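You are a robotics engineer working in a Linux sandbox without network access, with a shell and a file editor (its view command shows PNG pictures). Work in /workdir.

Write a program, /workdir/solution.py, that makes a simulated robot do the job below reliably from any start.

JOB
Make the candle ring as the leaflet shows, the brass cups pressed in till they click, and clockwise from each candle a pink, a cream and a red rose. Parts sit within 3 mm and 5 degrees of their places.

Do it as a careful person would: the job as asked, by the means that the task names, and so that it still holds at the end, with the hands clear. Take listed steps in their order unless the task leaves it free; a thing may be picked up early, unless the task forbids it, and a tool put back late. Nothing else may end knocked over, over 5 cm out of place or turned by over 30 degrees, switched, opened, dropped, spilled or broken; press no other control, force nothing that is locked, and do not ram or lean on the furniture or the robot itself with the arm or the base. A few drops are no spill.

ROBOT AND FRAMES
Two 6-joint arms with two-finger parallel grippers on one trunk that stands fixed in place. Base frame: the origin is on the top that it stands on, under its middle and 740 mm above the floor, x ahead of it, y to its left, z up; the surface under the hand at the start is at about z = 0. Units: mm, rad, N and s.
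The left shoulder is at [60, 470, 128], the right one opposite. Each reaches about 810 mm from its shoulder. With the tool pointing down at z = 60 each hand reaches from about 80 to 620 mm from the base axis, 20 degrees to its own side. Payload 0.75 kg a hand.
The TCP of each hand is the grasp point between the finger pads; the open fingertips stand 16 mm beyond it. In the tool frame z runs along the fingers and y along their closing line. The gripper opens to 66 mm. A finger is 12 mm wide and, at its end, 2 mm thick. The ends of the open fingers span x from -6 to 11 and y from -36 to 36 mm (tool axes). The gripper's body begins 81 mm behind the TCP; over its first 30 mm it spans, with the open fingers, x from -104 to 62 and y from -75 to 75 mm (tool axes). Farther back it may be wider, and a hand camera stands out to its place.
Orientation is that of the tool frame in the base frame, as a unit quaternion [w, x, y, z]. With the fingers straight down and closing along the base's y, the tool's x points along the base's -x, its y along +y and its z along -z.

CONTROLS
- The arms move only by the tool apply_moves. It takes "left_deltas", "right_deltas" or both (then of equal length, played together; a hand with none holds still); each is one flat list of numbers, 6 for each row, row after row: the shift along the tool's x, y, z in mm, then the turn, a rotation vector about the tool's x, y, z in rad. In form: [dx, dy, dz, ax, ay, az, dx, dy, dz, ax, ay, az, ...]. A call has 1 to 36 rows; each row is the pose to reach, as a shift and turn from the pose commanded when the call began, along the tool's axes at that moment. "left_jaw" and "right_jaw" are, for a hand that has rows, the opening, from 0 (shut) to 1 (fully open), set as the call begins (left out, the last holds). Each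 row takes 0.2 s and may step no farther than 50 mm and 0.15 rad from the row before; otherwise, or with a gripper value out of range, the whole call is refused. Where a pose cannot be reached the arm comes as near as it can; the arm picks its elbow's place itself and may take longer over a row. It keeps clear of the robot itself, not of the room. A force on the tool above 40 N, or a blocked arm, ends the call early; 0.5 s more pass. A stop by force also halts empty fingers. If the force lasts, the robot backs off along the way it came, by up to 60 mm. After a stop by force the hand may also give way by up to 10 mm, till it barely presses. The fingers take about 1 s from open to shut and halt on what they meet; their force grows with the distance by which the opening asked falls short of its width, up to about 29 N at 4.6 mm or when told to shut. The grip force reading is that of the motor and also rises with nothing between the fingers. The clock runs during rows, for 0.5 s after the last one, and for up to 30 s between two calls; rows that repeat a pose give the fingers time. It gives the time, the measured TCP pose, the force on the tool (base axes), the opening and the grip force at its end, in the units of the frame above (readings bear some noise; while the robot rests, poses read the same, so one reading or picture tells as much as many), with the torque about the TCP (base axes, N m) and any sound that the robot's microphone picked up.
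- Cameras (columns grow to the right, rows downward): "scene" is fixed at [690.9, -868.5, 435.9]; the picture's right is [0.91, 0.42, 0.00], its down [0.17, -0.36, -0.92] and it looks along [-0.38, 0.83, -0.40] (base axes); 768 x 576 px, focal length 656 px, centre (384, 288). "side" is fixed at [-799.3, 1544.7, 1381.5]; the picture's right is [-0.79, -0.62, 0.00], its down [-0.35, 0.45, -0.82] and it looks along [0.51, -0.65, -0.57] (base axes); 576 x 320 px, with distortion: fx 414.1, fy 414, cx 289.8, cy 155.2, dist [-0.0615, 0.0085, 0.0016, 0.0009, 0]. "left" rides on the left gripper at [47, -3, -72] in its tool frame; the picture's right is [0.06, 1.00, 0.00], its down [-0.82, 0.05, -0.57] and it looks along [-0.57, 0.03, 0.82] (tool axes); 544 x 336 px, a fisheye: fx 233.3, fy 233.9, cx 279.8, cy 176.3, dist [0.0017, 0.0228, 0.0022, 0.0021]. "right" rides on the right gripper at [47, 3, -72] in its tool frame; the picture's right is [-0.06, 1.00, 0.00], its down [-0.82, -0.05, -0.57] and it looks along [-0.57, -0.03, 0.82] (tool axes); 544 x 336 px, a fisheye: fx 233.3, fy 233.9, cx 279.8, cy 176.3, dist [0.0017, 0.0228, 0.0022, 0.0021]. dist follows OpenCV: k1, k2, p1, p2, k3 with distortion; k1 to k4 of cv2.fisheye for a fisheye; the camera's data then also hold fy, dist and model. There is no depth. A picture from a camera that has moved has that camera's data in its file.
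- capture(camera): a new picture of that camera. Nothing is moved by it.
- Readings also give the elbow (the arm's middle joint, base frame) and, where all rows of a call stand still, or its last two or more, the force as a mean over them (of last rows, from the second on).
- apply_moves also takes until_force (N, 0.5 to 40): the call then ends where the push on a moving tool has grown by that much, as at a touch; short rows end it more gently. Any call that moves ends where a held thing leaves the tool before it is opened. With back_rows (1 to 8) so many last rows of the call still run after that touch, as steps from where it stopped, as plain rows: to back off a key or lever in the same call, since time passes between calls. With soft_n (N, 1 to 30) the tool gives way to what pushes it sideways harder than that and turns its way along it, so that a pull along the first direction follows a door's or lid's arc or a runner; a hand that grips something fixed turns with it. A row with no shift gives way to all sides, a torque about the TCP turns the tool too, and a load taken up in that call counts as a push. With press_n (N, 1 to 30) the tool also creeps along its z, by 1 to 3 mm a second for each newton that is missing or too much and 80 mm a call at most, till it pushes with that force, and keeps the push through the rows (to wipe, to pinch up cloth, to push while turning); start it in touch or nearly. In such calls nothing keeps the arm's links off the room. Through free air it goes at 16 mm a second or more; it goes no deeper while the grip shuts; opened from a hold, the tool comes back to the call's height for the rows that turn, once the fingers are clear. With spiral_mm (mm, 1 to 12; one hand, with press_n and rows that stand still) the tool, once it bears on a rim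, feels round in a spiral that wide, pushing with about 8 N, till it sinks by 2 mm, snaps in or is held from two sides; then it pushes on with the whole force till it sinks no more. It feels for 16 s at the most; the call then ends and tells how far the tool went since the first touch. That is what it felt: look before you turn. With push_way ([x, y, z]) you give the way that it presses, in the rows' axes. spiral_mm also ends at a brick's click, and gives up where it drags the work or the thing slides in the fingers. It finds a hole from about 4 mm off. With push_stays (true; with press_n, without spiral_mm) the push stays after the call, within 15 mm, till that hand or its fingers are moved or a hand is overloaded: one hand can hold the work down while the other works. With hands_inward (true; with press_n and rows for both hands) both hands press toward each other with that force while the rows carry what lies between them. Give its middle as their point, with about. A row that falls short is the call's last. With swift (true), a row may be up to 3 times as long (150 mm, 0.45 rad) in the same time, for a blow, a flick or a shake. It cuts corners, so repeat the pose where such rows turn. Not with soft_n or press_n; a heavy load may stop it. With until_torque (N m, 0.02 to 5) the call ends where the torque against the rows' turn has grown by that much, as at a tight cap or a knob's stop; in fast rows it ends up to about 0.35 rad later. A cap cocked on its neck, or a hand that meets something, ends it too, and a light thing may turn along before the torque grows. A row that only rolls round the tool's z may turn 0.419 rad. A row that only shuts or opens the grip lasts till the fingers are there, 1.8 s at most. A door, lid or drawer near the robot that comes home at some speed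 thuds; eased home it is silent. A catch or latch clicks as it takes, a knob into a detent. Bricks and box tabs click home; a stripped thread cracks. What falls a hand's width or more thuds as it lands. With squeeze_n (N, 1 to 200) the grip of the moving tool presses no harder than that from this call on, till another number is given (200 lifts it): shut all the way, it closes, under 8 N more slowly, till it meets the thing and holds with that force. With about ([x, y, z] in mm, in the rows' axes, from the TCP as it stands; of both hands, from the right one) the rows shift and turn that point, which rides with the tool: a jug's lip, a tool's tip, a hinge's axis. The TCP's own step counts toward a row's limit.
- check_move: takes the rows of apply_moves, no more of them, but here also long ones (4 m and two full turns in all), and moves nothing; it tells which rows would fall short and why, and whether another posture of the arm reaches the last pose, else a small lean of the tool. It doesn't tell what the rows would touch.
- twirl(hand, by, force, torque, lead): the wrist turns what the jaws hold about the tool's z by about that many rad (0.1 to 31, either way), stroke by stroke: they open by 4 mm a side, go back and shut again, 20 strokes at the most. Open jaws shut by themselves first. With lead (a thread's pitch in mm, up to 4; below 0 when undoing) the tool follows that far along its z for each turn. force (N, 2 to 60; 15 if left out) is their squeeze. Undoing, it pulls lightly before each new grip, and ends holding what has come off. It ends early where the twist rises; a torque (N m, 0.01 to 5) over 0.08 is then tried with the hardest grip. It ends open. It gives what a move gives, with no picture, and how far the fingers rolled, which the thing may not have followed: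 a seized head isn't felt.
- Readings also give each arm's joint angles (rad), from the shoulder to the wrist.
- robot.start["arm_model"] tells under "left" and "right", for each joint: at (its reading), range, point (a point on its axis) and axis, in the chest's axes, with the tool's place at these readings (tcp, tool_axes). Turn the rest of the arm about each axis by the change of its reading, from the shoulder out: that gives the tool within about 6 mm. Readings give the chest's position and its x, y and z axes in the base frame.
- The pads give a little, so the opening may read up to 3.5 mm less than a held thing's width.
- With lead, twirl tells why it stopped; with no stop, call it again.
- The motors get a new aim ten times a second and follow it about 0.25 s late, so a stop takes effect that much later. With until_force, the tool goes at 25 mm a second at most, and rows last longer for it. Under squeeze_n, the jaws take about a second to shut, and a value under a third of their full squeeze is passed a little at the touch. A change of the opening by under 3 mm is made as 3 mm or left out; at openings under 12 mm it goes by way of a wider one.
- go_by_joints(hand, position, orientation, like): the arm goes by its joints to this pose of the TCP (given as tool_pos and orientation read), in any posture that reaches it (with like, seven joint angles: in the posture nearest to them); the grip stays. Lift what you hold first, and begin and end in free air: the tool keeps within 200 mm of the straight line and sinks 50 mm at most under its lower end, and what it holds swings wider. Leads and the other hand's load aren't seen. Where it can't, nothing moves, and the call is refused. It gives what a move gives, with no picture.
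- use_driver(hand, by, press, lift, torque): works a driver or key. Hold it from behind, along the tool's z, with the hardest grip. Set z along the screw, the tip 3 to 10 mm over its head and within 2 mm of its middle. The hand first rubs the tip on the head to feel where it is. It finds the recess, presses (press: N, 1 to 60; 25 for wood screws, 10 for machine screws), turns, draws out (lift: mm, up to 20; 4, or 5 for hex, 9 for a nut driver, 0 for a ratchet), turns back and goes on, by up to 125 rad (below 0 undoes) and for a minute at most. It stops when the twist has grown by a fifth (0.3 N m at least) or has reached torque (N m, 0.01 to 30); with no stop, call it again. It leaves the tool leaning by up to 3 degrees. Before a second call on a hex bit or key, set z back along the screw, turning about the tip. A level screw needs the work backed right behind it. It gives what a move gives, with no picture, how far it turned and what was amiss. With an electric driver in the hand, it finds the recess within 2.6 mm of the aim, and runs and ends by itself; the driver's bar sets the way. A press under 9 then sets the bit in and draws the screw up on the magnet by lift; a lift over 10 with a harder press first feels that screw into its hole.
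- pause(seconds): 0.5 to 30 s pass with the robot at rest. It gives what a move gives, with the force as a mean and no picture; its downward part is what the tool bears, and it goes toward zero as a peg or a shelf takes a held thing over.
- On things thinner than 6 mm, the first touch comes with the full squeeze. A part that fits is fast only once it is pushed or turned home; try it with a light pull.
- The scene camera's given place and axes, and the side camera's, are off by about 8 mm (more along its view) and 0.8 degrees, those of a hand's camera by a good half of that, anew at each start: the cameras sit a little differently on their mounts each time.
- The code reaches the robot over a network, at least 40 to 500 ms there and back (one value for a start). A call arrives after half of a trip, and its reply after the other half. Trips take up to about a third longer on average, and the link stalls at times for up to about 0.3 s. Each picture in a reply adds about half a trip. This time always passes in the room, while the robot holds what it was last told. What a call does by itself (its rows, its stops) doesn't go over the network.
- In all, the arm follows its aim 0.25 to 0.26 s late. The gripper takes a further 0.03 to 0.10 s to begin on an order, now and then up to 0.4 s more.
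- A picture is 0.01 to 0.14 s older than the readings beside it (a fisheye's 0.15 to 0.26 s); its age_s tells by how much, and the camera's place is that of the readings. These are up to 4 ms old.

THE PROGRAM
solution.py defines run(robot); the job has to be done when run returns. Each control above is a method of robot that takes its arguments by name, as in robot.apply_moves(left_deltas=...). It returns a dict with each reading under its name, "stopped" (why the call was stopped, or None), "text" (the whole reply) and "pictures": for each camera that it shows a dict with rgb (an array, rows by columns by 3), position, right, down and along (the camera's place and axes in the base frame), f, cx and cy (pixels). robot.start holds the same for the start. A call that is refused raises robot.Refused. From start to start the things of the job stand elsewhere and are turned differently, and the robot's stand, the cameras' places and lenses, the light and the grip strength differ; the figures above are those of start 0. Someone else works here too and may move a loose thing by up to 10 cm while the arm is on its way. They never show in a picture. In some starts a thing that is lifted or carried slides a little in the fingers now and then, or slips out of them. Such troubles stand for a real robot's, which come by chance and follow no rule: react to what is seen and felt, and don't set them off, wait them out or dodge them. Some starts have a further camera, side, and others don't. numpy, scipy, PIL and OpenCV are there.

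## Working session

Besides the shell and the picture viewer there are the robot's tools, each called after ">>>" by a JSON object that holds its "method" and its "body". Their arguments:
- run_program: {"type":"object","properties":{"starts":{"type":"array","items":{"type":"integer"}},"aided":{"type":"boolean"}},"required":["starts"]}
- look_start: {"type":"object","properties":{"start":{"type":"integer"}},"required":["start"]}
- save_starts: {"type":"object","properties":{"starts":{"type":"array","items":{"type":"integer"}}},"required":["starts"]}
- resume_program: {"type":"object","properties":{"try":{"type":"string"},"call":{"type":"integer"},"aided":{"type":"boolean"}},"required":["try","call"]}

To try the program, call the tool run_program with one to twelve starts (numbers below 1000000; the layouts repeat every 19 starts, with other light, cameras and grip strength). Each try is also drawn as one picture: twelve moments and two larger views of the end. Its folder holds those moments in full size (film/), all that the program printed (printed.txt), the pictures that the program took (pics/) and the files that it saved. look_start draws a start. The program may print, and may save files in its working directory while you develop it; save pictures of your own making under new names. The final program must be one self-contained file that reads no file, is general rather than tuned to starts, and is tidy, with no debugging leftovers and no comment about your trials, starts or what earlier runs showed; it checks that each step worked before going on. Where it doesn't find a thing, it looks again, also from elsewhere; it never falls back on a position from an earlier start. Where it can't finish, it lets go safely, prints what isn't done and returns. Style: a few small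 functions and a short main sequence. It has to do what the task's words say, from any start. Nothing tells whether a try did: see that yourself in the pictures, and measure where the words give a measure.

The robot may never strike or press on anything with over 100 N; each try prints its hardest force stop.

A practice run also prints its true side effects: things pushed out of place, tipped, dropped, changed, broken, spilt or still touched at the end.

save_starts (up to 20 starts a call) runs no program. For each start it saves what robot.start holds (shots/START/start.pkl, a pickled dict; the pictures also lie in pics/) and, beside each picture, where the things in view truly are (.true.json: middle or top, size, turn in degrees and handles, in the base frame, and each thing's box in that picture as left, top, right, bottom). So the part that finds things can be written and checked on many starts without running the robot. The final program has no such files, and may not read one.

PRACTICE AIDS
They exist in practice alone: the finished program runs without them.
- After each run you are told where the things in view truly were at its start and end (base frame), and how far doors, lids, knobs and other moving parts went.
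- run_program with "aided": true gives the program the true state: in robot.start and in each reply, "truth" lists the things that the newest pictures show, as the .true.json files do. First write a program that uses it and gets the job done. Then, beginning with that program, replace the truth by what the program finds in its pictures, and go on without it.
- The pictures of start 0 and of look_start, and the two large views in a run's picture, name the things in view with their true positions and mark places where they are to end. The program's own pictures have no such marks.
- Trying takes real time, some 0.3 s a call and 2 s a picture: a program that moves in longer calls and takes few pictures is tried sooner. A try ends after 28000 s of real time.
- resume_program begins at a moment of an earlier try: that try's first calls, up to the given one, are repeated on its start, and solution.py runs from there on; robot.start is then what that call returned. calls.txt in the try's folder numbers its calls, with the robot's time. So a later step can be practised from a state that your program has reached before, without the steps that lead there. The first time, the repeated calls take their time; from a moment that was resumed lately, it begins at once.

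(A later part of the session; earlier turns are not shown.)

```bash
cd /workdir/dev; ls; wc -l m*.py; cat m0_head.py m1_arm.py
```

```text
a2.py
b0.py
b1.py
b2.py
b3.py
b4.py
b5.py
b6.py
b7.py
base.py
bodymodel.py
bound.pkl
build.py
c1.py
c10.py
c11.py
c2.py
c3.py
c4.py
c5.py
c6.py
c7.py
c8.py
c9.py
cam.py
cc.py
d0.py
e0.py
e1.py
e10.py
e11.py
e12.py
e2.py
e3.py
e4.py
e5.py
e6.py
e7.py
e8.py
e9.py
ed.py
evalsee.py
explib.py
fin.py
fit1.py
fit2.py
holes.py
hv.py
hv2.py
k1.py
k2.py
k3.py
ld.py
m0_head.py
m1_arm.py
m2_ring.py
m3_fit.py
m3z_kinds.py
m4_room.py
m5_see.py
m6_bench.py
m7_work.py
m8_main.py
mk.sh
o1.txt
o2.txt
old
ortho.py
p1.py
p2.py
plan_hand.py
plan_scan.py
plan_survey.py
plot.py
pr.py
q1.py
q10.py
q11.py
q12.py
q13.py
q14.py
q15.py
q16.py
q17.py
q18.py
q19.py
q2.py
q20.py
q3.py
q4.py
q5.py
q6.py
q7.py
q8.py
q9.py
recal.pkl
recal.py
seen
sh.py
sheet.py
t.py
t2.py
t3.py
t4.py
t5.py
t6.py
t7.py
tl.py
tr.py
truthpts.pkl
unused.py
x_col.py
x_drop.py
x_exp.py
x_log.py
x_phys.py
x_rays.txt
x_slip.py
x_slip2.py
  217 m0_head.py
  193 m1_arm.py
  111 m2_ring.py
   83 m3_fit.py
   45 m3z_kinds.py
   93 m4_room.py
  197 m5_see.py
  154 m6_bench.py
  343 m7_work.py
   61 m8_main.py
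 1497 total
"""Make the candle ring: cups, leaf collars, roses and candles, in the leaflet's order.

Both hand cameras survey the table; the ring's holes tell each arm how far it truly is from its readings.
One hand then fetches each part and sets it in while the other hand's camera watches.
"""
from itertools import product

import cv2
import numpy as np
from scipy import ndimage
from scipy.optimize import least_squares
from scipy.signal import fftconvolve
from scipy.spatial.distance import cdist
from scipy.spatial.transform import Rotation

EX, EY, EZ = np.eye(3)
inv = np.linalg.inv
norm = np.linalg.norm


class Trouble(Exception):
    pass


class Record:
    def __init__(self, **fields):
        self.__dict__.update(fields)


# Geometry

def unit(v):
    return np.asarray(v, float) / norm(v)


def rot(v):
    return cv2.Rodrigues(np.asarray(v, float))[0]


def rotvec(R):
    return Rotation.from_matrix(R).as_rotvec()


def pose(R, p):
    T = np.eye(4)
    T[:3, :3], T[:3, 3] = R, p
    return T


def motion(d):
    return pose(rot(d[3:]), d[:3])


def delta(A, B):
    D = inv(A) @ B
    return np.r_[D[:3, 3], rotvec(D[:3, :3])]


def shifted(T, v):
    return pose(T[:3, :3], T[:3, 3] + v)


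def drawn_back(T, distance):
    return shifted(T, -distance * T[:3, 2])


def carry(T, points):
    return np.asarray(points, float) @ T[:3, :3].T + T[:3, 3]


def ramp(x, low, high):
    return np.clip((x - low) / (high - low), 0, 1)


def heading(angle):
    return np.stack([np.cos(angle), np.sin(angle), 0 * angle], -1)


def spot(x, y, turn=0.0):
    return pose(rot(EZ * turn), [x, y, 0])


def along(p, axis, up=EZ):
    """A frame at p with its z along the axis and its x as near to up as can be."""
    axis = unit(axis)
    x = unit(up - axis * (axis @ up) + np.cross(axis, EY) * 1e-6)
    return pose(np.c_[x, np.cross(axis, x), axis], p)


def tool(p, azimuth=0.0, tilt=0.0, roll=0.0):
    """Tool pose whose fingers lean by tilt toward azimuth, the camera under them."""
    return pose(rot(EZ * azimuth) @ rot(EY * (np.pi - tilt)) @ rot(EZ * roll), p)


SIDE = {"left": 1.0, "right": -1.0}
JOINT_LOW = np.array([-2.9, -1.7, 0.1, -2.9, 0.22, -2.9])
JOINT_HIGH = np.array([2.9, 1.17, 3.0, 2.9, 2.14, 2.9])
UPPER_ARM, FOREARM, HAND = np.array([59.55, 0.0, 300.0]), 300.0, 199.7


def shoulder(side):
    return np.array([60.0, 470.0 * SIDE[side], 128.0])


def chain(side, q):
    """Tool pose, joint axes and the points shoulder, elbow and wrist."""
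    s = -SIDE[side]
    R1 = rot(EZ * s * q[0])
    R2 = R1 @ rot(EY * q[1])
    R3 = R2 @ rot(EY * q[2])
    R4 = R3 @ rot(EZ * s * q[3])
    R5 = R4 @ rot(EY * q[4])
    R6 = R5 @ rot(EZ * s * q[5])
    elbow = shoulder(side) + R2 @ UPPER_ARM
    wrist = elbow + R3[:, 2] * FOREARM
    axes = np.array([s * EZ, R1[:, 1], R1[:, 1], s * R3[:, 2], R4[:, 1], s * R5[:, 2]])
    return pose(R6, wrist + R6[:, 2] * HAND), axes, np.array([shoulder(side), elbow, wrist])


def fk(side, q):
    return chain(side, q)[0]


def ik(side, T):
    s = -SIDE[side]
    w = T[:3, 3] - T[:3, 2] * HAND - shoulder(side)
    a, b, d = norm(UPPER_ARM), FOREARM, norm(w)
    yaw = np.arctan2(w[1], w[0])
    upper = np.arctan2(np.hypot(w[0], w[1]), w[2]) - np.arccos(np.clip((a * a + d * d - b * b) / (2 * a * d), -1, 1))
    fore = upper + np.pi - np.arccos(np.clip((a * a + b * b - d * d) / (2 * a * b), -1, 1))
    lean = upper - np.arctan2(UPPER_ARM[0], UPPER_ARM[2])
    M = (rot(EZ * yaw) @ rot(EY * fore)).T @ T[:3, :3]
    return np.array([s * yaw, lean, fore - lean, s * np.arctan2(M[1, 2], M[0, 2]),
                     np.arccos(np.clip(M[2, 2], -1, 1)), s * np.arctan2(M[2, 1], -M[2, 0])])


def within_limits(*joints):
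    """Whether the arm can take all these postures, and go straight from one to another without a flip of the wrist."""
    q = np.array(joints)
    return q[:, 2].min() > .45 and np.all(q > JOINT_LOW) and np.all(q < JOINT_HIGH) and np.ptp(q[:, 3]) < 1.2


# Pictures

# Hue, its leeway (both in degrees) and the least and greatest saturation, with the table as neutral.
COLOURS = {"rosy": (-27, 33, .17, 9), "cream": (76, 20, .06, .27), "brass": (76, 21, .19, 9), "green": (106, 12, .2, 9),
           "leaf": (137, 19, .14, 9), "wood": (52, 24, .07, .3)}
SIGHT = {"stem": "clear", "wax": "unhidden"}


class View:
    """A hand camera's picture, with the camera's true pose T."""

    def __init__(self, picture):
        self.rgb = picture["rgb"]
        self.f = np.array([picture["f"], picture["fy"]])
        self.centre = np.array([picture["cx"], picture["cy"]])
        self.k = picture["dist"]
        U, _, V = np.linalg.svd(np.array([picture["right"], picture["down"], picture["along"]]).T)
        self.T = self.read = pose(U @ V, picture["position"])

    def bend(self, a):
        b = a * a
        return a * (1 + b * (self.k[0] + b * (self.k[1] + b * (self.k[2] + b * self.k[3]))))

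    def pixels(self, points, T=None):
        T = self.T if T is None else T
        C = (points - T[:3, 3]) @ T[:3, :3]
        r = np.hypot(C[..., 0], C[..., 1]) + 1e-9
        return C[..., :2] * (self.bend(np.arctan2(r, C[..., 2])) / r)[..., None] * self.f + self.centre

    def sample(self, image, points):
        uv = self.pixels(points.reshape(-1, 3)).astype(np.float32)
        rows = np.pad(uv, [(0, -len(uv) % 256), (0, 0)]).reshape(-1, 256, 2)
        values = cv2.remap(image, rows, None, cv2.INTER_LINEAR).reshape(rows.size // 2, -1)
        return values[:len(uv)].reshape(points.shape[:-1] + image.shape[2:])

    def maps(self, *names):
        """How much each pixel shows each of the named things, from 0 to 1."""
        tint, level = self.arm.tint, float(self.arm.level)
        r, g, b = cv2.split(np.minimum(self.rgb / tint, 255 / tint.max()).astype(np.float32) / level)
        strength, hue = cv2.cartToPolar((r - g) / (r + g + 1 / 16), (g - b) / (g + b + 1 / 16), angleInDegrees=True)
        return np.dstack([self.map(name, g, b, np.maximum(r, g), hue, strength) for name in names]).astype(np.float32)

    def map(self, name, *planes):
        g, b, light, hue, strength = planes
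        if name == "light":
            return 2.5 * np.log(light + .2)
        if name == "wax":
            return 6 * np.log(g + b + .4)
        if name == "plain":
            return ramp(strength, .14, .08)
        if name == "ridge":
            bright = cv2.GaussianBlur(np.log(g + b + .4) + .3 * self.map("plain", *planes), (0, 0), 1)
            disc = cv2.getStructuringElement(cv2.MORPH_ELLIPSE, (27, 27))
            return ramp(cv2.morphologyEx(bright, cv2.MORPH_TOPHAT, disc), 0, .15) * self.map("plain", *planes)
        if name == "stem":
            return cv2.morphologyEx(self.map("green", *planes), cv2.MORPH_TOPHAT, np.ones((17, 17)))
        if name == "white":
            return np.clip(28 * (b - g) / (g + b + .005), -1, 1) * ramp(strength, .12, .08) * ramp(light, .35, .5)
        if name == "scene":
            return np.maximum(ramp(light, .25, .33), ramp(strength, .12, .2)) * (1 - self.arm.fingers * (self.gap > 62))
        if name == "unhidden":
            return np.maximum(self.map("scene", *planes), self.gap < 30)
        if name == "clear":
            return self.map("scene", *planes) * (1 - cv2.dilate(self.map("green", *planes) - self.map("stem", *planes), np.ones((3, 3))))
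        if name.startswith("not "):
            return 1 - self.map(name[4:], *planes)
        middle, leeway, low, high = COLOURS[name]
        return (ramp(abs((hue - middle + 180) % 360 - 180), leeway + 5, leeway - 5)
                * ramp(strength, low * .65, low * 1.35) * ramp(strength, high * 1.15, high * .85))


def grid(centre, half, step, z):
    a = np.arange(-half, half + step / 2, step)
    X, Y = np.meshgrid(centre[0] + a, centre[1] - a)
    return np.stack([X, Y, np.full_like(X, z)], -1)


# Arms

# An arm's errors: joint offsets, sag under load, the camera on its mount, the shoulder on its stand.
ERROR_SPREAD = np.r_[np.radians([.5, .5, .5, 3.5, 2, 3]), np.radians([.05, .08, .2, .15]),
                     4, 4, 7, np.radians([.4, .4, .4]), 5, 2, 1, np.radians([.25, .25, .25])]
STIFFNESS = np.array([100, 250, 300, 125, 125, 100])
JOINT_SETS = np.array(list(np.ndindex(*[2] * 6)))


def gravity_load(side, q):
    """Torque of the arm's weight on the shoulder, elbow, forearm and wrist joints, in N m."""
    T, axes, (base, elbow, wrist) = chain(side, q)
    hand, fore = carry(T, [-12, 0, -110]), (elbow + wrist) / 2
    levers = [.8 * .7 * (elbow - base) + .75 * (fore - base) + .7 * (hand - base),
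              .75 * (fore - elbow) + .7 * (hand - elbow), .7 * (hand - wrist), .7 * (hand - wrist)]
    return np.array([.00981 * (a[1] * d[0] - a[0] * d[1]) for a, d in zip(axes[1:5], levers)])


class Arm:
    """One arm, commanded in true poses."""

    def __init__(self, link, side):
        self.link, self.side = link, side
        self.error = np.zeros(len(ERROR_SPREAD))
        self.held = None
        self.aim = self.reading()
        self.mount = inv(self.aim) @ View(link.last["pictures"][side]).read

    def reading(self):
        w, x, y, z = self.link.last[self.side + "_orientation"]
        return pose(Rotation.from_quat([x, y, z, w]).as_matrix(), self.link.last[self.side + "_tool_pos"])

    def joints(self):
        """The joint angles, taken from the finer reading of the pose unless the wrist has tipped over."""
        read = np.delete(self.link.last[self.side + "_joint angles"], 2)
        return ik(self.side, self.reading()) if read[4] > .08 else read

    def gap(self):
        return self.link.last[self.side + "_finger_gap"]

    def stand(self, error):
        centre = pose(np.eye(3), shoulder(self.side))
        return centre @ motion(error[16:22]) @ inv(centre)

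    def bent(self, load, error):
        return error[:6] + np.r_[0, error[6:10] * load, 0]

    def true_pose(self, q):
        return self.stand(self.error) @ fk(self.side, q + self.bent(gravity_load(self.side, q), self.error))

    def joints_for(self, T):
        q = ik(self.side, inv(self.stand(self.error)) @ T)
        return q - self.bent(gravity_load(self.side, q), self.error)

    def here(self):
        return self.true_pose(self.joints())

    def jacobian(self, q, point):
        T, axes, (base, elbow, wrist) = chain(self.side, q)
        return np.c_[np.cross(axes, carry(T, point) - [base, base, elbow, wrist, wrist, wrist]), axes].T

    def poses(self, view, error):
        """Where the tool and the camera were when the picture was taken, given the arm's errors."""
        T = self.stand(error) @ fk(self.side, view.q + self.bent(view.load, error))
        return T, T @ self.mount @ motion(error[10:16])

    def locate(self, view):
        view.tool, view.T = self.poses(view, self.error)

    def look(self):
        self.link.call("pause", seconds=.8)
        view = View(self.link.call("capture", camera=self.side)["pictures"][self.side])
        view.arm, view.gap = self, self.gap()
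        view.q = ik(self.side, view.read @ inv(self.mount))
        view.load = gravity_load(self.side, view.q)
        self.locate(view)
        return view

    def sync(self):
        """Give the arm an absolute aim, so that the commanded pose is known exactly."""
        self.aim = self.reading()
        x, y, z, w = Rotation.from_matrix(self.aim[:3, :3]).as_quat()
        self.link.call("go_by_joints", hand=self.side, position=self.aim[:3, 3].tolist(), orientation=[w, x, y, z],
                       like=self.link.last[self.side + "_joint angles"])

    def send(self, aims, jaw=None, **options):
        """Play joint aims as rows, split where a step would be too long."""
        rows = []
        for q in aims:
            A, B = rows[-1] if rows else self.aim, fk(self.side, q)
            d = delta(A, B)
            n = int(max(norm(d[:3]) / 48, norm(d[3:]) / .145)) + 1
            rows += [A @ motion(d * k / n) for k in range(1, n + 1)]
        if jaw is not None:
            options[self.side + "_jaw"] = float(np.clip(jaw / 66, 0, 1))
        for k in range(0, len(rows), 36):
            part = rows[k:k + 36]
            options[self.side + "_deltas"] = np.concatenate([delta(self.aim, T) for T in part]).tolist()
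            reply = self.link.call("apply_moves", **options)
            self.aim = part[-1]
            if reply["stopped"] or "out of reach" in reply["text"]:
                self.sync()
            if reply["stopped"]:
                self.held = None if "left the tool" in reply["stopped"] else self.held
                raise Trouble(f"the {self.side} arm stopped: {reply['stopped']}")

    def aim_for(self, q, way):
        """The aim that holds the joints at q against sag and, moving the given way, friction."""
        load = gravity_load(self.side, q)
        sag = np.array([0, 4 + 3 * load[0], 5, 8 * load[2], 2 + 8 * load[3], 0]) / 1000
        band = np.array([2.5, 8.5 + 1.7 * abs(load[0]), 7.5, 3, 3.5, 3]) / 1000
        return q - sag + way * band

    def follow(self, path, extra=0, **options):
        """Run along a joint path and come to rest at its end."""
        ways = np.clip(np.diff(path, axis=0, prepend=[self.joints()]) / 3e-4, -1, 1)
        aims = [self.aim_for(q, way) + extra for q, way in zip(path, ways)]
        self.send([*aims, aims[-1], self.aim_for(path[-1], np.zeros(6))], **options)

    def settle(self, T, point=(0, 0, 0), within=1.0, upright=.4, tries=6):
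        """Correct till a point that rides with the tool is where the pose T would put it."""
        weights, trim = np.array([1, 1, upright, 35, 35, 35]), np.zeros((2, 6))
        for _ in range(tries):
            q, now = self.joints(), self.here()
            miss = np.r_[carry(T, point) - carry(now, point), now[:3, :3] @ delta(now, T)[3:]] * weights
            if _ > 4: note("   settle", miss / weights * [1, 1, 1, 57, 57, 57])
            if norm(miss) < within:
                break
            J = self.jacobian(q, point) * weights[:, None]
            steps = [np.linalg.solve((J * used).T @ (J * used) + 64 * np.eye(6), (J * used).T @ miss) for used in JOINT_SETS]
            step = min(steps, key=lambda s: norm(miss - J @ s) ** 2 + norm(J * (s != 0) * .0015) ** 2)
            if not step.any():
                break
            ways = np.array([step < 0, step > 0])
            self.follow([q + step], extra=(trim * ways).sum(0))
            trim += .7 * ways * np.clip(q + step - self.joints(), -.004, .004)

    def push_down(self, T, point, force):
        """Aim at the pose T, and beyond it by as much as the soft joints yield under this force."""
        q = self.joints_for(T)
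        torque = self.jacobian(q, point)[2] * -force / 1000
        aim, now = self.aim_for(q, np.clip(torque * 5, -1, 1)) + torque / STIFFNESS, ik(self.side, self.aim)
        self.send([now + (aim - now) * share for share in (.25, .5, .75, 1, 1, 1)])

    def swing(self, *stops, **options):
        """Go by the joints through the given joint positions."""
        path = [self.joints()]
        for a, b in zip([path[0], *stops], stops):
            n = int(max(np.abs(b - a).max() / .13, norm((fk(self.side, a) - fk(self.side, b))[:3, 3]) / 40)) + 2
            path += [a + (b - a) * (1 - np.cos(np.pi * k / n)) / 2 for k in range(1, n + 1)]
        self.follow(path[1:], **options)

    def grip(self, gap, **options):
        """Set the jaw and wait till the fingers have stopped."""
        for _ in range(4):
            before = self.gap()
            self.link.call("apply_moves", **{self.side + "_deltas": [0.0] * 6, self.side + "_jaw": gap / 66}, **options)
            if abs(self.gap() - gap) < 1.5 or abs(self.gap() - before) < 1:
                break

    def line(self, *stops, step=25):
        """Go in straight lines through the given poses."""
        path = []
        for A, B in zip([self.here(), *stops], stops):
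            d = delta(A, B)
            n = int(max(norm(d[:3]) / step, norm(d[3:]) / .1)) + 1
            path += [self.joints_for(A @ motion(d * k / n)) for k in range(1, n + 1)]
        self.follow(path)

    def back_off(self, distance):
        """Draw the hand back along its fingers, as far as the joints allow."""
        for far in range(distance, 0, -8):
            if within_limits(self.joints_for(T := drawn_back(self.here(), far))):
                return self.line(T, step=15)


class Link:
    """The robot, with its last readings kept."""

    def __init__(self, robot):
        self.robot, self.last, self.clicks = robot, robot.start, 0

    def call(self, name, **arguments):
        try:
            reply = getattr(self.robot, name)(**arguments)
        except self.robot.Refused as refusal:
            raise Trouble(f"refused: {refusal}")
        if "time" in reply:
            self.last = reply
            self.clicks += any("snap" in line or "click" in line for line in reply["text"].splitlines() if "heard" in line)
        return reply
```

```bash
cd /workdir/dev; cat m7_work.py m8_main.py
```

```text
# Picking and placing

SLANTS = (.3, .45, .6, .8)
HOVER = 55
TIGHT = -6


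def grip_pose(hold, slant, pad, roll=0.0, twist=0.0):
    """The tool in a part's frame: slanting from the part's axis toward its x, the camera on the tip's side unless twisted."""
    return pose(rot(EZ * roll) @ rot(-EY * slant) @ rot(EZ * twist), -EZ * hold) @ pose(np.eye(3), [-2.5, 0, -pad])


def axis_frame(T, up=EZ):
    return along(T[:3, 3], T[:3, 2], up)


def holding(held, frame):
    """The tool's pose that puts the held part at this frame, with the hand on the side of its x."""
    return frame @ inv(axis_frame(held.T, -EZ))


def slant_of(held):
    return np.arctan2(held.T[0, 2], held.T[2, 2])


def show_pose(arm):
    s = SIDE[arm.side]
    return holding(arm.held, along([220, 23 * s, 205], heading(-2.1 * s)))


def leanings(T, pivot, axis):
    """The pose, and the same tipped about an axis through the pivot."""
    for angle in (0, .3, -.3, .6, -.6):
        yield pose(rot(axis * angle), pivot) @ shifted(T, -pivot)


def over_hole(held, p, turn, height, ahead=0, shift=0, lean=0):
    """The tool's pose that holds the part this high over p, ahead toward the hand, shifted and leaning along the closing line."""
    across = heading(turn + np.pi / 2)
    return holding(held, along(p + EZ * height + heading(turn) * ahead + across * shift, -EZ - across * lean, heading(turn)))


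def plan_placing(bench, arm, held, hole):
    kind, p, options = held.kind, hole_at(bench.ring, hole), []
    for turn, spare in product(TURNS, (7, 4)):
        T, edge = over_hole(held, p, turn, kind.release), over_hole(held, p, turn, kind.entry, *kind.way_in[0][1:])
        options.append(Record(poses=[T, drawn_back(T, 30), drawn_back(T, 65), edge, over_hole(held, p, turn, kind.entry + HOVER)],
                              turn=turn, gap=2 * (kind.radius + spare), enough=spare + 3,
                              worth=heading(turn) @ unit(shoulder(arm.side) - p) + bench.random.random()))
    return bench.room(arm, 0).choose(arm, options)


def ease_of_placing(bench, arm, kind, hole):
    """For each slant of the grip, how well the arm can set the part in: 0 at best, under -5 if it had better not."""
    plans = {slant: plan_placing(bench, arm, Record(kind=kind, T=inv(grip_pose(kind.hold, slant, kind.pads[0]))), hole) for slant in SLANTS}
    doubt = 4 * bench.failures.count((arm, kind, hole))
    return {slant: min(plan.room - 9, 0) - plan.strain - 10 * abs(slant - .6) - doubt for slant, plan in plans.items()}


def plan_grasp(bench, arm, part, ease, near=None):
    """The best grip on a loose part, given the ease of placing it; near is a tool pose to keep close to."""
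    kind, frame, options = part.kind, axis_frame(part.T), []
    slants = SLANTS + ((1.0, 1.2, 1.4, 1.57, 1.75, 1.95) if kind.stem else ())
    grips = [*product([(kind.hold, kind.radius)], slants, kind.skews), *product(kind.ends, (1.57, 1.95, 2.3, 2.55), [0])]
    for ((hold, radius), slant, skew), roll, flip in product(grips, TURNS, (0, 1)):
        T = frame @ grip_pose(0, slant, 0, roll, np.pi * flip + skew)
        tilt, aside = np.arccos(np.clip(-T[2, 2], -1, 1)), hold < 0 or skew != 0 or flip and not kind.stem
        worth = max(ease[slant] if slant in SLANTS and not flip else max(ease.values()) - 3, -9 - 4 * (slant < 1.1))
        worth -= 4 * tilt + 4 * T[2, 1] ** 2 + flip + 3 * aside + 6 * (hold < 0) + 4 * (slant > 2.5) + 2 * abs(skew)
        worth += (.5 + 2 * bench.misses_at(part)) * bench.random.random() - (0 if near is None else 3 * norm(delta(near, T)[3:]))
        for pad, spare in product(kind.pads, (9, 6, 3.5)) if tilt < 1.1 else ():
            T, gap = frame @ grip_pose(hold, slant, pad, roll, np.pi * flip + skew), 2 * (radius + spare)
            if carry(T, [(x, y * gap / 2, 16) for x in (-2, 7) for y in (-1, 1)])[:, 2].min() > -1:
                poses = [T, drawn_back(T, 25), drawn_back(T, 65), shifted(T, EZ * 35), shifted(T, EZ * 85)]
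                options.append(Record(poses=poses, part=part, radius=radius, gap=gap, aside=aside,
                                      worth=worth - .4 * (pad - kind.pads[0]), enough=spare))
    return bench.room(arm, -4, part).choose(arm, options)


def has_hold(arm, radius):
    return max(2, 2 * radius - 9) < arm.gap() < 2 * radius + 4


def best_grasp(bench, parts, ease):
    """The best grip by either arm on any of these parts, or None."""
    plans = [plan for part in parts for arm in bench.arms if (plan := plan_grasp(bench, arm, part, ease[arm])).room > TIGHT]
    return max(plans, key=lambda plan: plan.merit + 20 * min(plan.part.score, .9) - 8 * bench.misses_at(plan.part), default=None)


def pick(bench, kind, ease):
    """Take up the part of this kind that is easiest to get at, or else one that lies in its way; returns the plan that was carried out."""
    parts = [part for part in bench.loose if part.kind is kind]
    if not (plan := best_grasp(bench, parts, ease)) or plan.room < TIGHT / 2:
        close = [other for other in bench.loose for part in parts if Room(bulk(other)).distance(middle(part)) < kind.radius + 25]
        plan = best_grasp(bench, close, ease)
    if not plan:
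        raise Trouble(f"no {kind.name} is in sight and reach")
    arm, part = plan.arm, plan.part
    bench.park(arm.other)
    look_closely(bench, arm, part, plan)
    if (plan := plan_grasp(bench, arm, part, ease[arm], plan.poses[0])).room < TIGHT:
        raise Trouble(f"a {part.kind.name} is out of reach")
    take(bench, arm, part, plan)
    bench.misses.pop()
    return plan


def look_closely(bench, arm, part, plan):
    """Correct a loose part's pose by two close pictures, from the side and from where the hand is to set out."""
    kind, across = part.kind, plan.poses[0][:3, 1]
    needed = (.4 if kind is CANDLE else min(.35 * part.score, .45)) * arm.trust ** .5 * .7 ** bench.misses_at(part)
    bench.misses.append(middle(part))
    side = bench.look_at(arm, middle(part), across, .7)
    bench.go(arm, plan.poses[2], jaw=plan.gap)
    views, guesses = [side, arm.look()], leanings(part.T, middle(part), across) if kind.spike else [part.T]
    found = fit_candle(views, part.T, part.T[2, 2] < -.999) if kind is CANDLE else fit_part(views, kind, guesses, kind.play)
    note("  pick", arm.side, middle(part), "room %.1f gap %.0f" % (plan.room, plan.gap), "shown", found.shown, "change", delta(part.T, found.T), "needed %.2f" % needed, "aside", plan.aside, kind.name)
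    part.T = found.T
    if found.shown.mean() < needed or found.shown[1] < needed / 3:
        raise Trouble(f"a {kind.name} is not where it was")


def take(bench, arm, part, plan):
    T, close, far, lifted, high = plan.poses
    bench.go(arm, far, jaw=plan.gap)
    for stop in (close, T):
        arm.line(stop, step=12)
        arm.settle(stop, within=1.0 if plan.room < 6 else 1.6)
    note("    at", delta(T, arm.here()), "room %.1f gap %.0f" % (plan.room, plan.gap))
    if norm(delta(T, arm.here())[:3]) < 6:
        arm.grip(0, squeeze_n=part.kind.squeeze)
    note("    gap", arm.gap())
    if not has_hold(arm, plan.radius):
        raise Trouble(f"the fingers missed a {part.kind.name}")
    arm.held = Record(kind=part.kind, T=inv(arm.here()) @ part.T, views=[])
    arm.held.T[1, 3] -= middle(arm.held)[1]
    bench.loose.remove(part)
    arm.line(lifted, step=8)
    arm.line(high)


def measure(arm, views, leeway=np.inf):
    """Find how the held part sits in the fingers; tells whether it was clearly seen, as in its earlier pictures and within leeway."""
    held, kind, hand, spread = arm.held, arm.held.kind, views[0].tool, [6, 6, 6, .2, .2, .1]
    if not has_hold(arm, kind.radius):
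        raise Trouble(f"a {kind.name} has left the fingers")
    T = hand @ held.T
    slid = [T @ pose(np.eye(3), EZ * far) for far in (9, 18, 27) if far < kind.length / 3]
    found = fit_part(views, kind, [*leanings(T, hand[:3, 3], hand[:3, 1]), *slid], spread)
    note("    measure", found.agree, "change", delta(T, found.T), "held", (inv(hand) @ found.T)[:3, 3], "%.2f" % slant_of(held))
    least = max(found.agree.mean() - .2, .35)
    if held.views:
        for view, place in held.views:
            view.T = hand @ place
        found = fit_part(views + [view for view, _ in held.views], kind, [T], spread)
        note("    joint", found.agree, "change", delta(T, found.T))
    if clear := found.agree[:2].mean() > least and found.agree.min() > .15 and norm(delta(T, found.T)[:3]) < leeway:
        held.T = inv(hand) @ found.T
    return clear


def show(bench, arm):
    """Hold the part up before both cameras."""
    bench.go(arm, show_pose(arm))
    side = bench.look_at(arm.other, carry(arm.here(), arm.held.T[:3, 3]), arm.here()[:3, 1], 1.2, 140)
    views, arm.held.views = [arm.look(), side], []
    if measure(arm, views):
        arm.held.views = [(view, inv(views[0].tool) @ view.T) for view in views]
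    return bool(arm.held.views)


def hand_over(giver, taker, T, part, squeeze, radius, opening):
    """The taker moves in to the pose T and grips the part; if it has it, the giver lets go and backs off."""
    taker.line(T, step=15)
    taker.settle(T, within=1.5)
    before = taker.gap()
    taker.grip(0, squeeze_n=squeeze)
    note("    hand_over", taker.side, taker.gap())
    if has_hold(taker, radius):
        giver.held, taker.held = None, Record(kind=part.kind, T=inv(taker.here()) @ part.T, views=[])
    free = taker if giver.held else giver
    free.grip(opening if free is giver else before)
    free.back_off(50)
    return free is giver


def regrip(bench, arm, slant):
    """Change the grip to this slant, while the other hand holds the part by its lower end."""
    kind, other = arm.held.kind, arm.other
    arm.line(show_pose(arm))
    part, radius = Record(kind=kind, T=axis_frame(arm.here() @ arm.held.T)), kind.bulk[-1][2]
    vise = part.T @ grip_pose(-kind.stem, 2.37, 7, -SIDE[arm.side] * np.pi / 2)
    bench.go(other, drawn_back(vise, 40), jaw=2 * radius + 16)
    if not hand_over(arm, other, vise, part, 15, radius, 2 * kind.radius + 21):
        return
    grip = grip_pose(kind.hold, slant, kind.pads[0])
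    for _ in range(2):
        bench.go(arm, drawn_back(part.T @ grip, 50))
        found = fit_part([arm.look()], kind, [part.T], [2, 2, 2, .06, .06, .01])
        note("    regrip", found.agree, delta(part.T, found.T))
        part.T = axis_frame(found.T)
        if hand_over(other, arm, part.T @ grip, part, kind.squeeze, kind.radius, 2 * radius + 24):
            return
    raise Trouble(f"the grip on a {kind.name} could not be changed")


def grip_suits(held):
    """Whether the part sits squarely in the fingers, and so that they stay clear of the ring."""
    kind = held.kind
    x, _, z = carry(inv(axis_frame(held.T, -EZ)), [2.5, 0, kind.pads[0]])
    return .2 < slant_of(held) < .95 and abs(held.T[1, 2]) < .2 and abs(x) < 8 and -z > kind.hold - 2 - kind.length / 7


def press(arm, T):
    """Push the held cup home, harder and harder till it clicks."""
    for force in (8, 13, 18, 23, 28, 33):
        clicked = arm.link.clicks
        arm.push_down(T, arm.held.T[:3, 3], force)
        note("    press", force, delta(T @ arm.held.T, arm.here() @ arm.held.T), arm.link.last[arm.side + "_ft_force"], arm.link.clicks)
        if clicked:
            break
    arm.follow([arm.joints()])
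    return arm.link.clicks > 0


def lies_at(views, kind, T, within):
    """Whether the pictures show the part at the pose T; a candle has to hide the inside of its cup."""
    if kind is CANDLE and vote(views, ["brass"], carry(T, turned((-21, 4)))).mean() > .25:
        return False
    found = fit_part(views, kind, [T], [4, 4, 4 if kind is not CANDLE else 2, .08, .08, .3])
    off = middle(found) - middle(Record(kind=kind, T=T))
    note("    offset", found.shown, off, found.T[:2, 2])
    return found.shown.max() > (.22 if kind is COLLAR else .38) and norm(off) < within


def insert(bench, arm, hole, plan, nudge):
    """Set the held part into its hole under the other hand's camera; tells whether it went in."""
    held, kind, other, p = arm.held, arm.held.kind, arm.other, hole_at(bench.ring, hole)

    def above(*station):
        return over_hole(held, hole_at(bench.ring, hole) + nudge, plan.turn, *station)

    def watch():
        return bench.look_at(other, p + EZ * (kind.entry - kind.spike + HOVER / 2), plan.poses[0][:3, 1], .85, other_at=plan.poses)

    if not (in_sight := bench.track_ring([watch()], hole)):
        bench.overview(other)
        watch()
    if norm(hole_at(bench.ring, hole) - p) > 8:
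        return False
    bench.go(arm, above(kind.entry + HOVER))
    views = [arm.look(), other.look()]
    if bench.track_ring(views, hole) < in_sight or norm(hole_at(bench.ring, hole) - p) > 10:
        return False
    if not (measure(arm, views, 6 if kind is CANDLE else np.inf) and grip_suits(held)):
        return False
    first, *way_in = [above(kind.entry + height, *aside) for height, *aside in kind.way_in]
    if not within_limits(*map(arm.joints_for, [first, above(kind.release), above(kind.entry + HOVER)])):
        return False
    arm.line(first, step=12)
    arm.settle(first, carry(held.T, EZ * kind.spike), .6)
    arm.link.clicks, held.views = 0, []
    for stops, slack in ((way_in, 5.5), ([above(kind.release)], 12 if kind is CUP else 8)):
        arm.line(*stops, step=3)
        lag = (arm.here() @ held.T - stops[-1] @ held.T)[:3, 3]
        note("    lag", lag)
        if lag[2] > slack:
            break
    else:
        if press(arm, above(0)) if kind is CUP else lies_at([arm.look(), other.look()], kind, above(kind.release) @ held.T, 6):
            arm.grip(plan.gap)
            arm.held = None
            arm.back_off(60)
            return True
    arm.line(above(kind.entry + HOVER), step=8)
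    return False


def lay_aside(bench, arm):
    """Leave the held part on a free spot of the table that both arms reach."""
    bench.park(arm.other)
    kind, options, spots = arm.held.kind, [], lattice((90, -400, 15), (520, 400, 15), 20).reshape(-1, 3)
    worths = np.minimum(bench.room(arm, -200).distance(spots), 75) + 8 * bench.random.random(len(spots))
    worths -= cdist(spots, [shoulder(side) for side in SIDE]).max(1) / 6
    for k, turn, pitch in product(np.argsort(-worths)[:60], TURNS, kind.rests):
        T = spot(0, 0, turn) @ motion([0, 0, 0, 0, pitch, 0]) @ spot(0, 0, np.pi) @ pose(np.eye(3), EZ * (kind.length - kind.spike) / 2)
        T = holding(arm.held, shifted(T, spots[k] - EZ * (13.5 + min(carry(T, p.points)[..., 2].min() for p in kind.pieces))))
        options.append(Record(poses=[T, shifted(T, EZ * 75), drawn_back(T, 65)], gap=2 * kind.radius + 18, enough=10,
                              worth=worths[k] - 40 * abs(pitch - kind.rests[0]) - norm(ik(arm.side, T)[3::2])))
    plan = bench.room(arm, -4).choose(arm, options)
    if plan.room < -5:
        raise Trouble(f"there is no place for a {kind.name}")
    bench.go(arm, plan.poses[1])
    arm.line(plan.poses[0], step=12)
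    arm.settle(plan.poses[0], within=2, upright=1)
    arm.grip(plan.gap)
    bench.loose.append(Record(kind=kind, T=arm.here() @ arm.held.T, score=1))
    note("  put down", middle(bench.loose[-1]))
    arm.held = None
    arm.line(plan.poses[2])


def check_seat(bench, arm, kind, hole, views):
    """Strike a part off that neither these pictures nor two closer ones show in its seat."""
    if not lies_at(views, kind, bench.seat(kind, hole).T, 6):
        bench.park(arm.other)
        views = [bench.look_at(arm, middle(bench.seat(kind, hole)), way, .6) for way in (EX, EY)]
        bench.track_ring(views, hole)
        if not lies_at(views, kind, bench.seat(kind, hole).T, 7):
            bench.placed.remove((kind, hole))
            bench.loose.append(bench.seat(kind, hole))
            raise Trouble(f"a {kind.name} does not sit in its place")


def install(bench, kind, hole):
    """Fetch a part and set it in, or else lay it where either arm can take it anew; tells whether it is in."""
    ease = {arm: ease_of_placing(bench, arm, kind, hole) for arm in bench.arms}
    note("  ease", *[np.array([*e.values()]) for e in ease.values()])
    grasp = pick(bench, kind, ease)
    arm, regrips = grasp.arm, 0
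    usable = grasp.part.kind is kind and not grasp.aside
    suited = max(ease[arm].values()) > min(-5, max(ease[arm.other].values()) - 3)
    for attempt in range(7 if usable and suited else 0):
        if (kind.spike or kind.stem and (attempt or grasp.part.T[2, 2] > -.9)) and not show(bench, arm):
            continue
        plan = plan_placing(bench, arm, arm.held, hole)
        if not grip_suits(arm.held) or plan.room < (0 if kind.stem and not regrips else -4):
            if not kind.stem or regrips > 1:
                break
            regrip(bench, arm, max(ease[arm], key=ease[arm].get))
            regrips += 1
        elif insert(bench, arm, hole, plan, bench.random.normal(size=3) * [.4, .4, 0] * max(attempt - regrips - 1, 0)):
            bench.placed.append((kind, hole))
            views = [arm.look(), arm.other.look()]
            bench.track_ring(views, hole)
            if kind is not CUP:
                check_seat(bench, arm, kind, hole, views)
            return True
    bench.failures.append((arm, kind, hole if usable else None))
    lay_aside(bench, arm)
    return False


# The job

def clear_hands(bench):
    """Draw an empty hand away, and leave on the table what a hand still holds."""
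    for arm in sorted(bench.arms, key=lambda arm: bool(arm.held)):
        if arm.held and arm.gap() > 2:
            arm.line(shifted(arm.here(), EZ * np.clip(150 - arm.here()[2, 3], 0, 60)))
            lay_aside(bench, arm)
        elif arm.gap() < 62:
            arm.held = None
            arm.grip(min(arm.gap() + 14, 66))
            arm.back_off(50)
        bench.park(arm)


def check_ring(bench):
    """Look over the roses and candles of the finished ring with both hands."""
    views = []
    for arm in bench.arms:
        bench.park(arm.other)
        views += bench.overview(arm)
    for kind, hole in STEPS[6:]:
        note(kind.name, hole)
        check_seat(bench, arm, kind, hole, best_views(views, middle(bench.seat(kind, hole)), 4))


def steps_left(bench):
    return [step for step in STEPS if step not in bench.placed]


def make_ring(bench, again):
    clear_hands(bench)
    bench.survey(shake=again)
    for kind, hole in steps_left(bench):
        if not any(install(bench, kind, hole) for _ in range(3)):
            raise Trouble(f"a {kind.name} could not be set in")
    check_ring(bench)


def succeeds(action, *arguments):
    try:
        action(*arguments)
        return True
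    except (Trouble, ValueError, cv2.error) as trouble:
        print("Trouble:", trouble)
        if not isinstance(trouble, Trouble): note(traceback.format_exc())
        return False


def run(robot):
    bench = Bench(robot)
    for arm in bench.arms:
        arm.sync()
    setbacks = []
    while setbacks.count(len(bench.placed)) < 6 and not succeeds(make_ring, bench, bool(setbacks)):
        setbacks.append(len(bench.placed))
    any(succeeds(clear_hands, bench) for _ in range(3))
    for kind, hole in steps_left(bench):
        print(f"Not done: the {kind.name} in hole {hole}")
```

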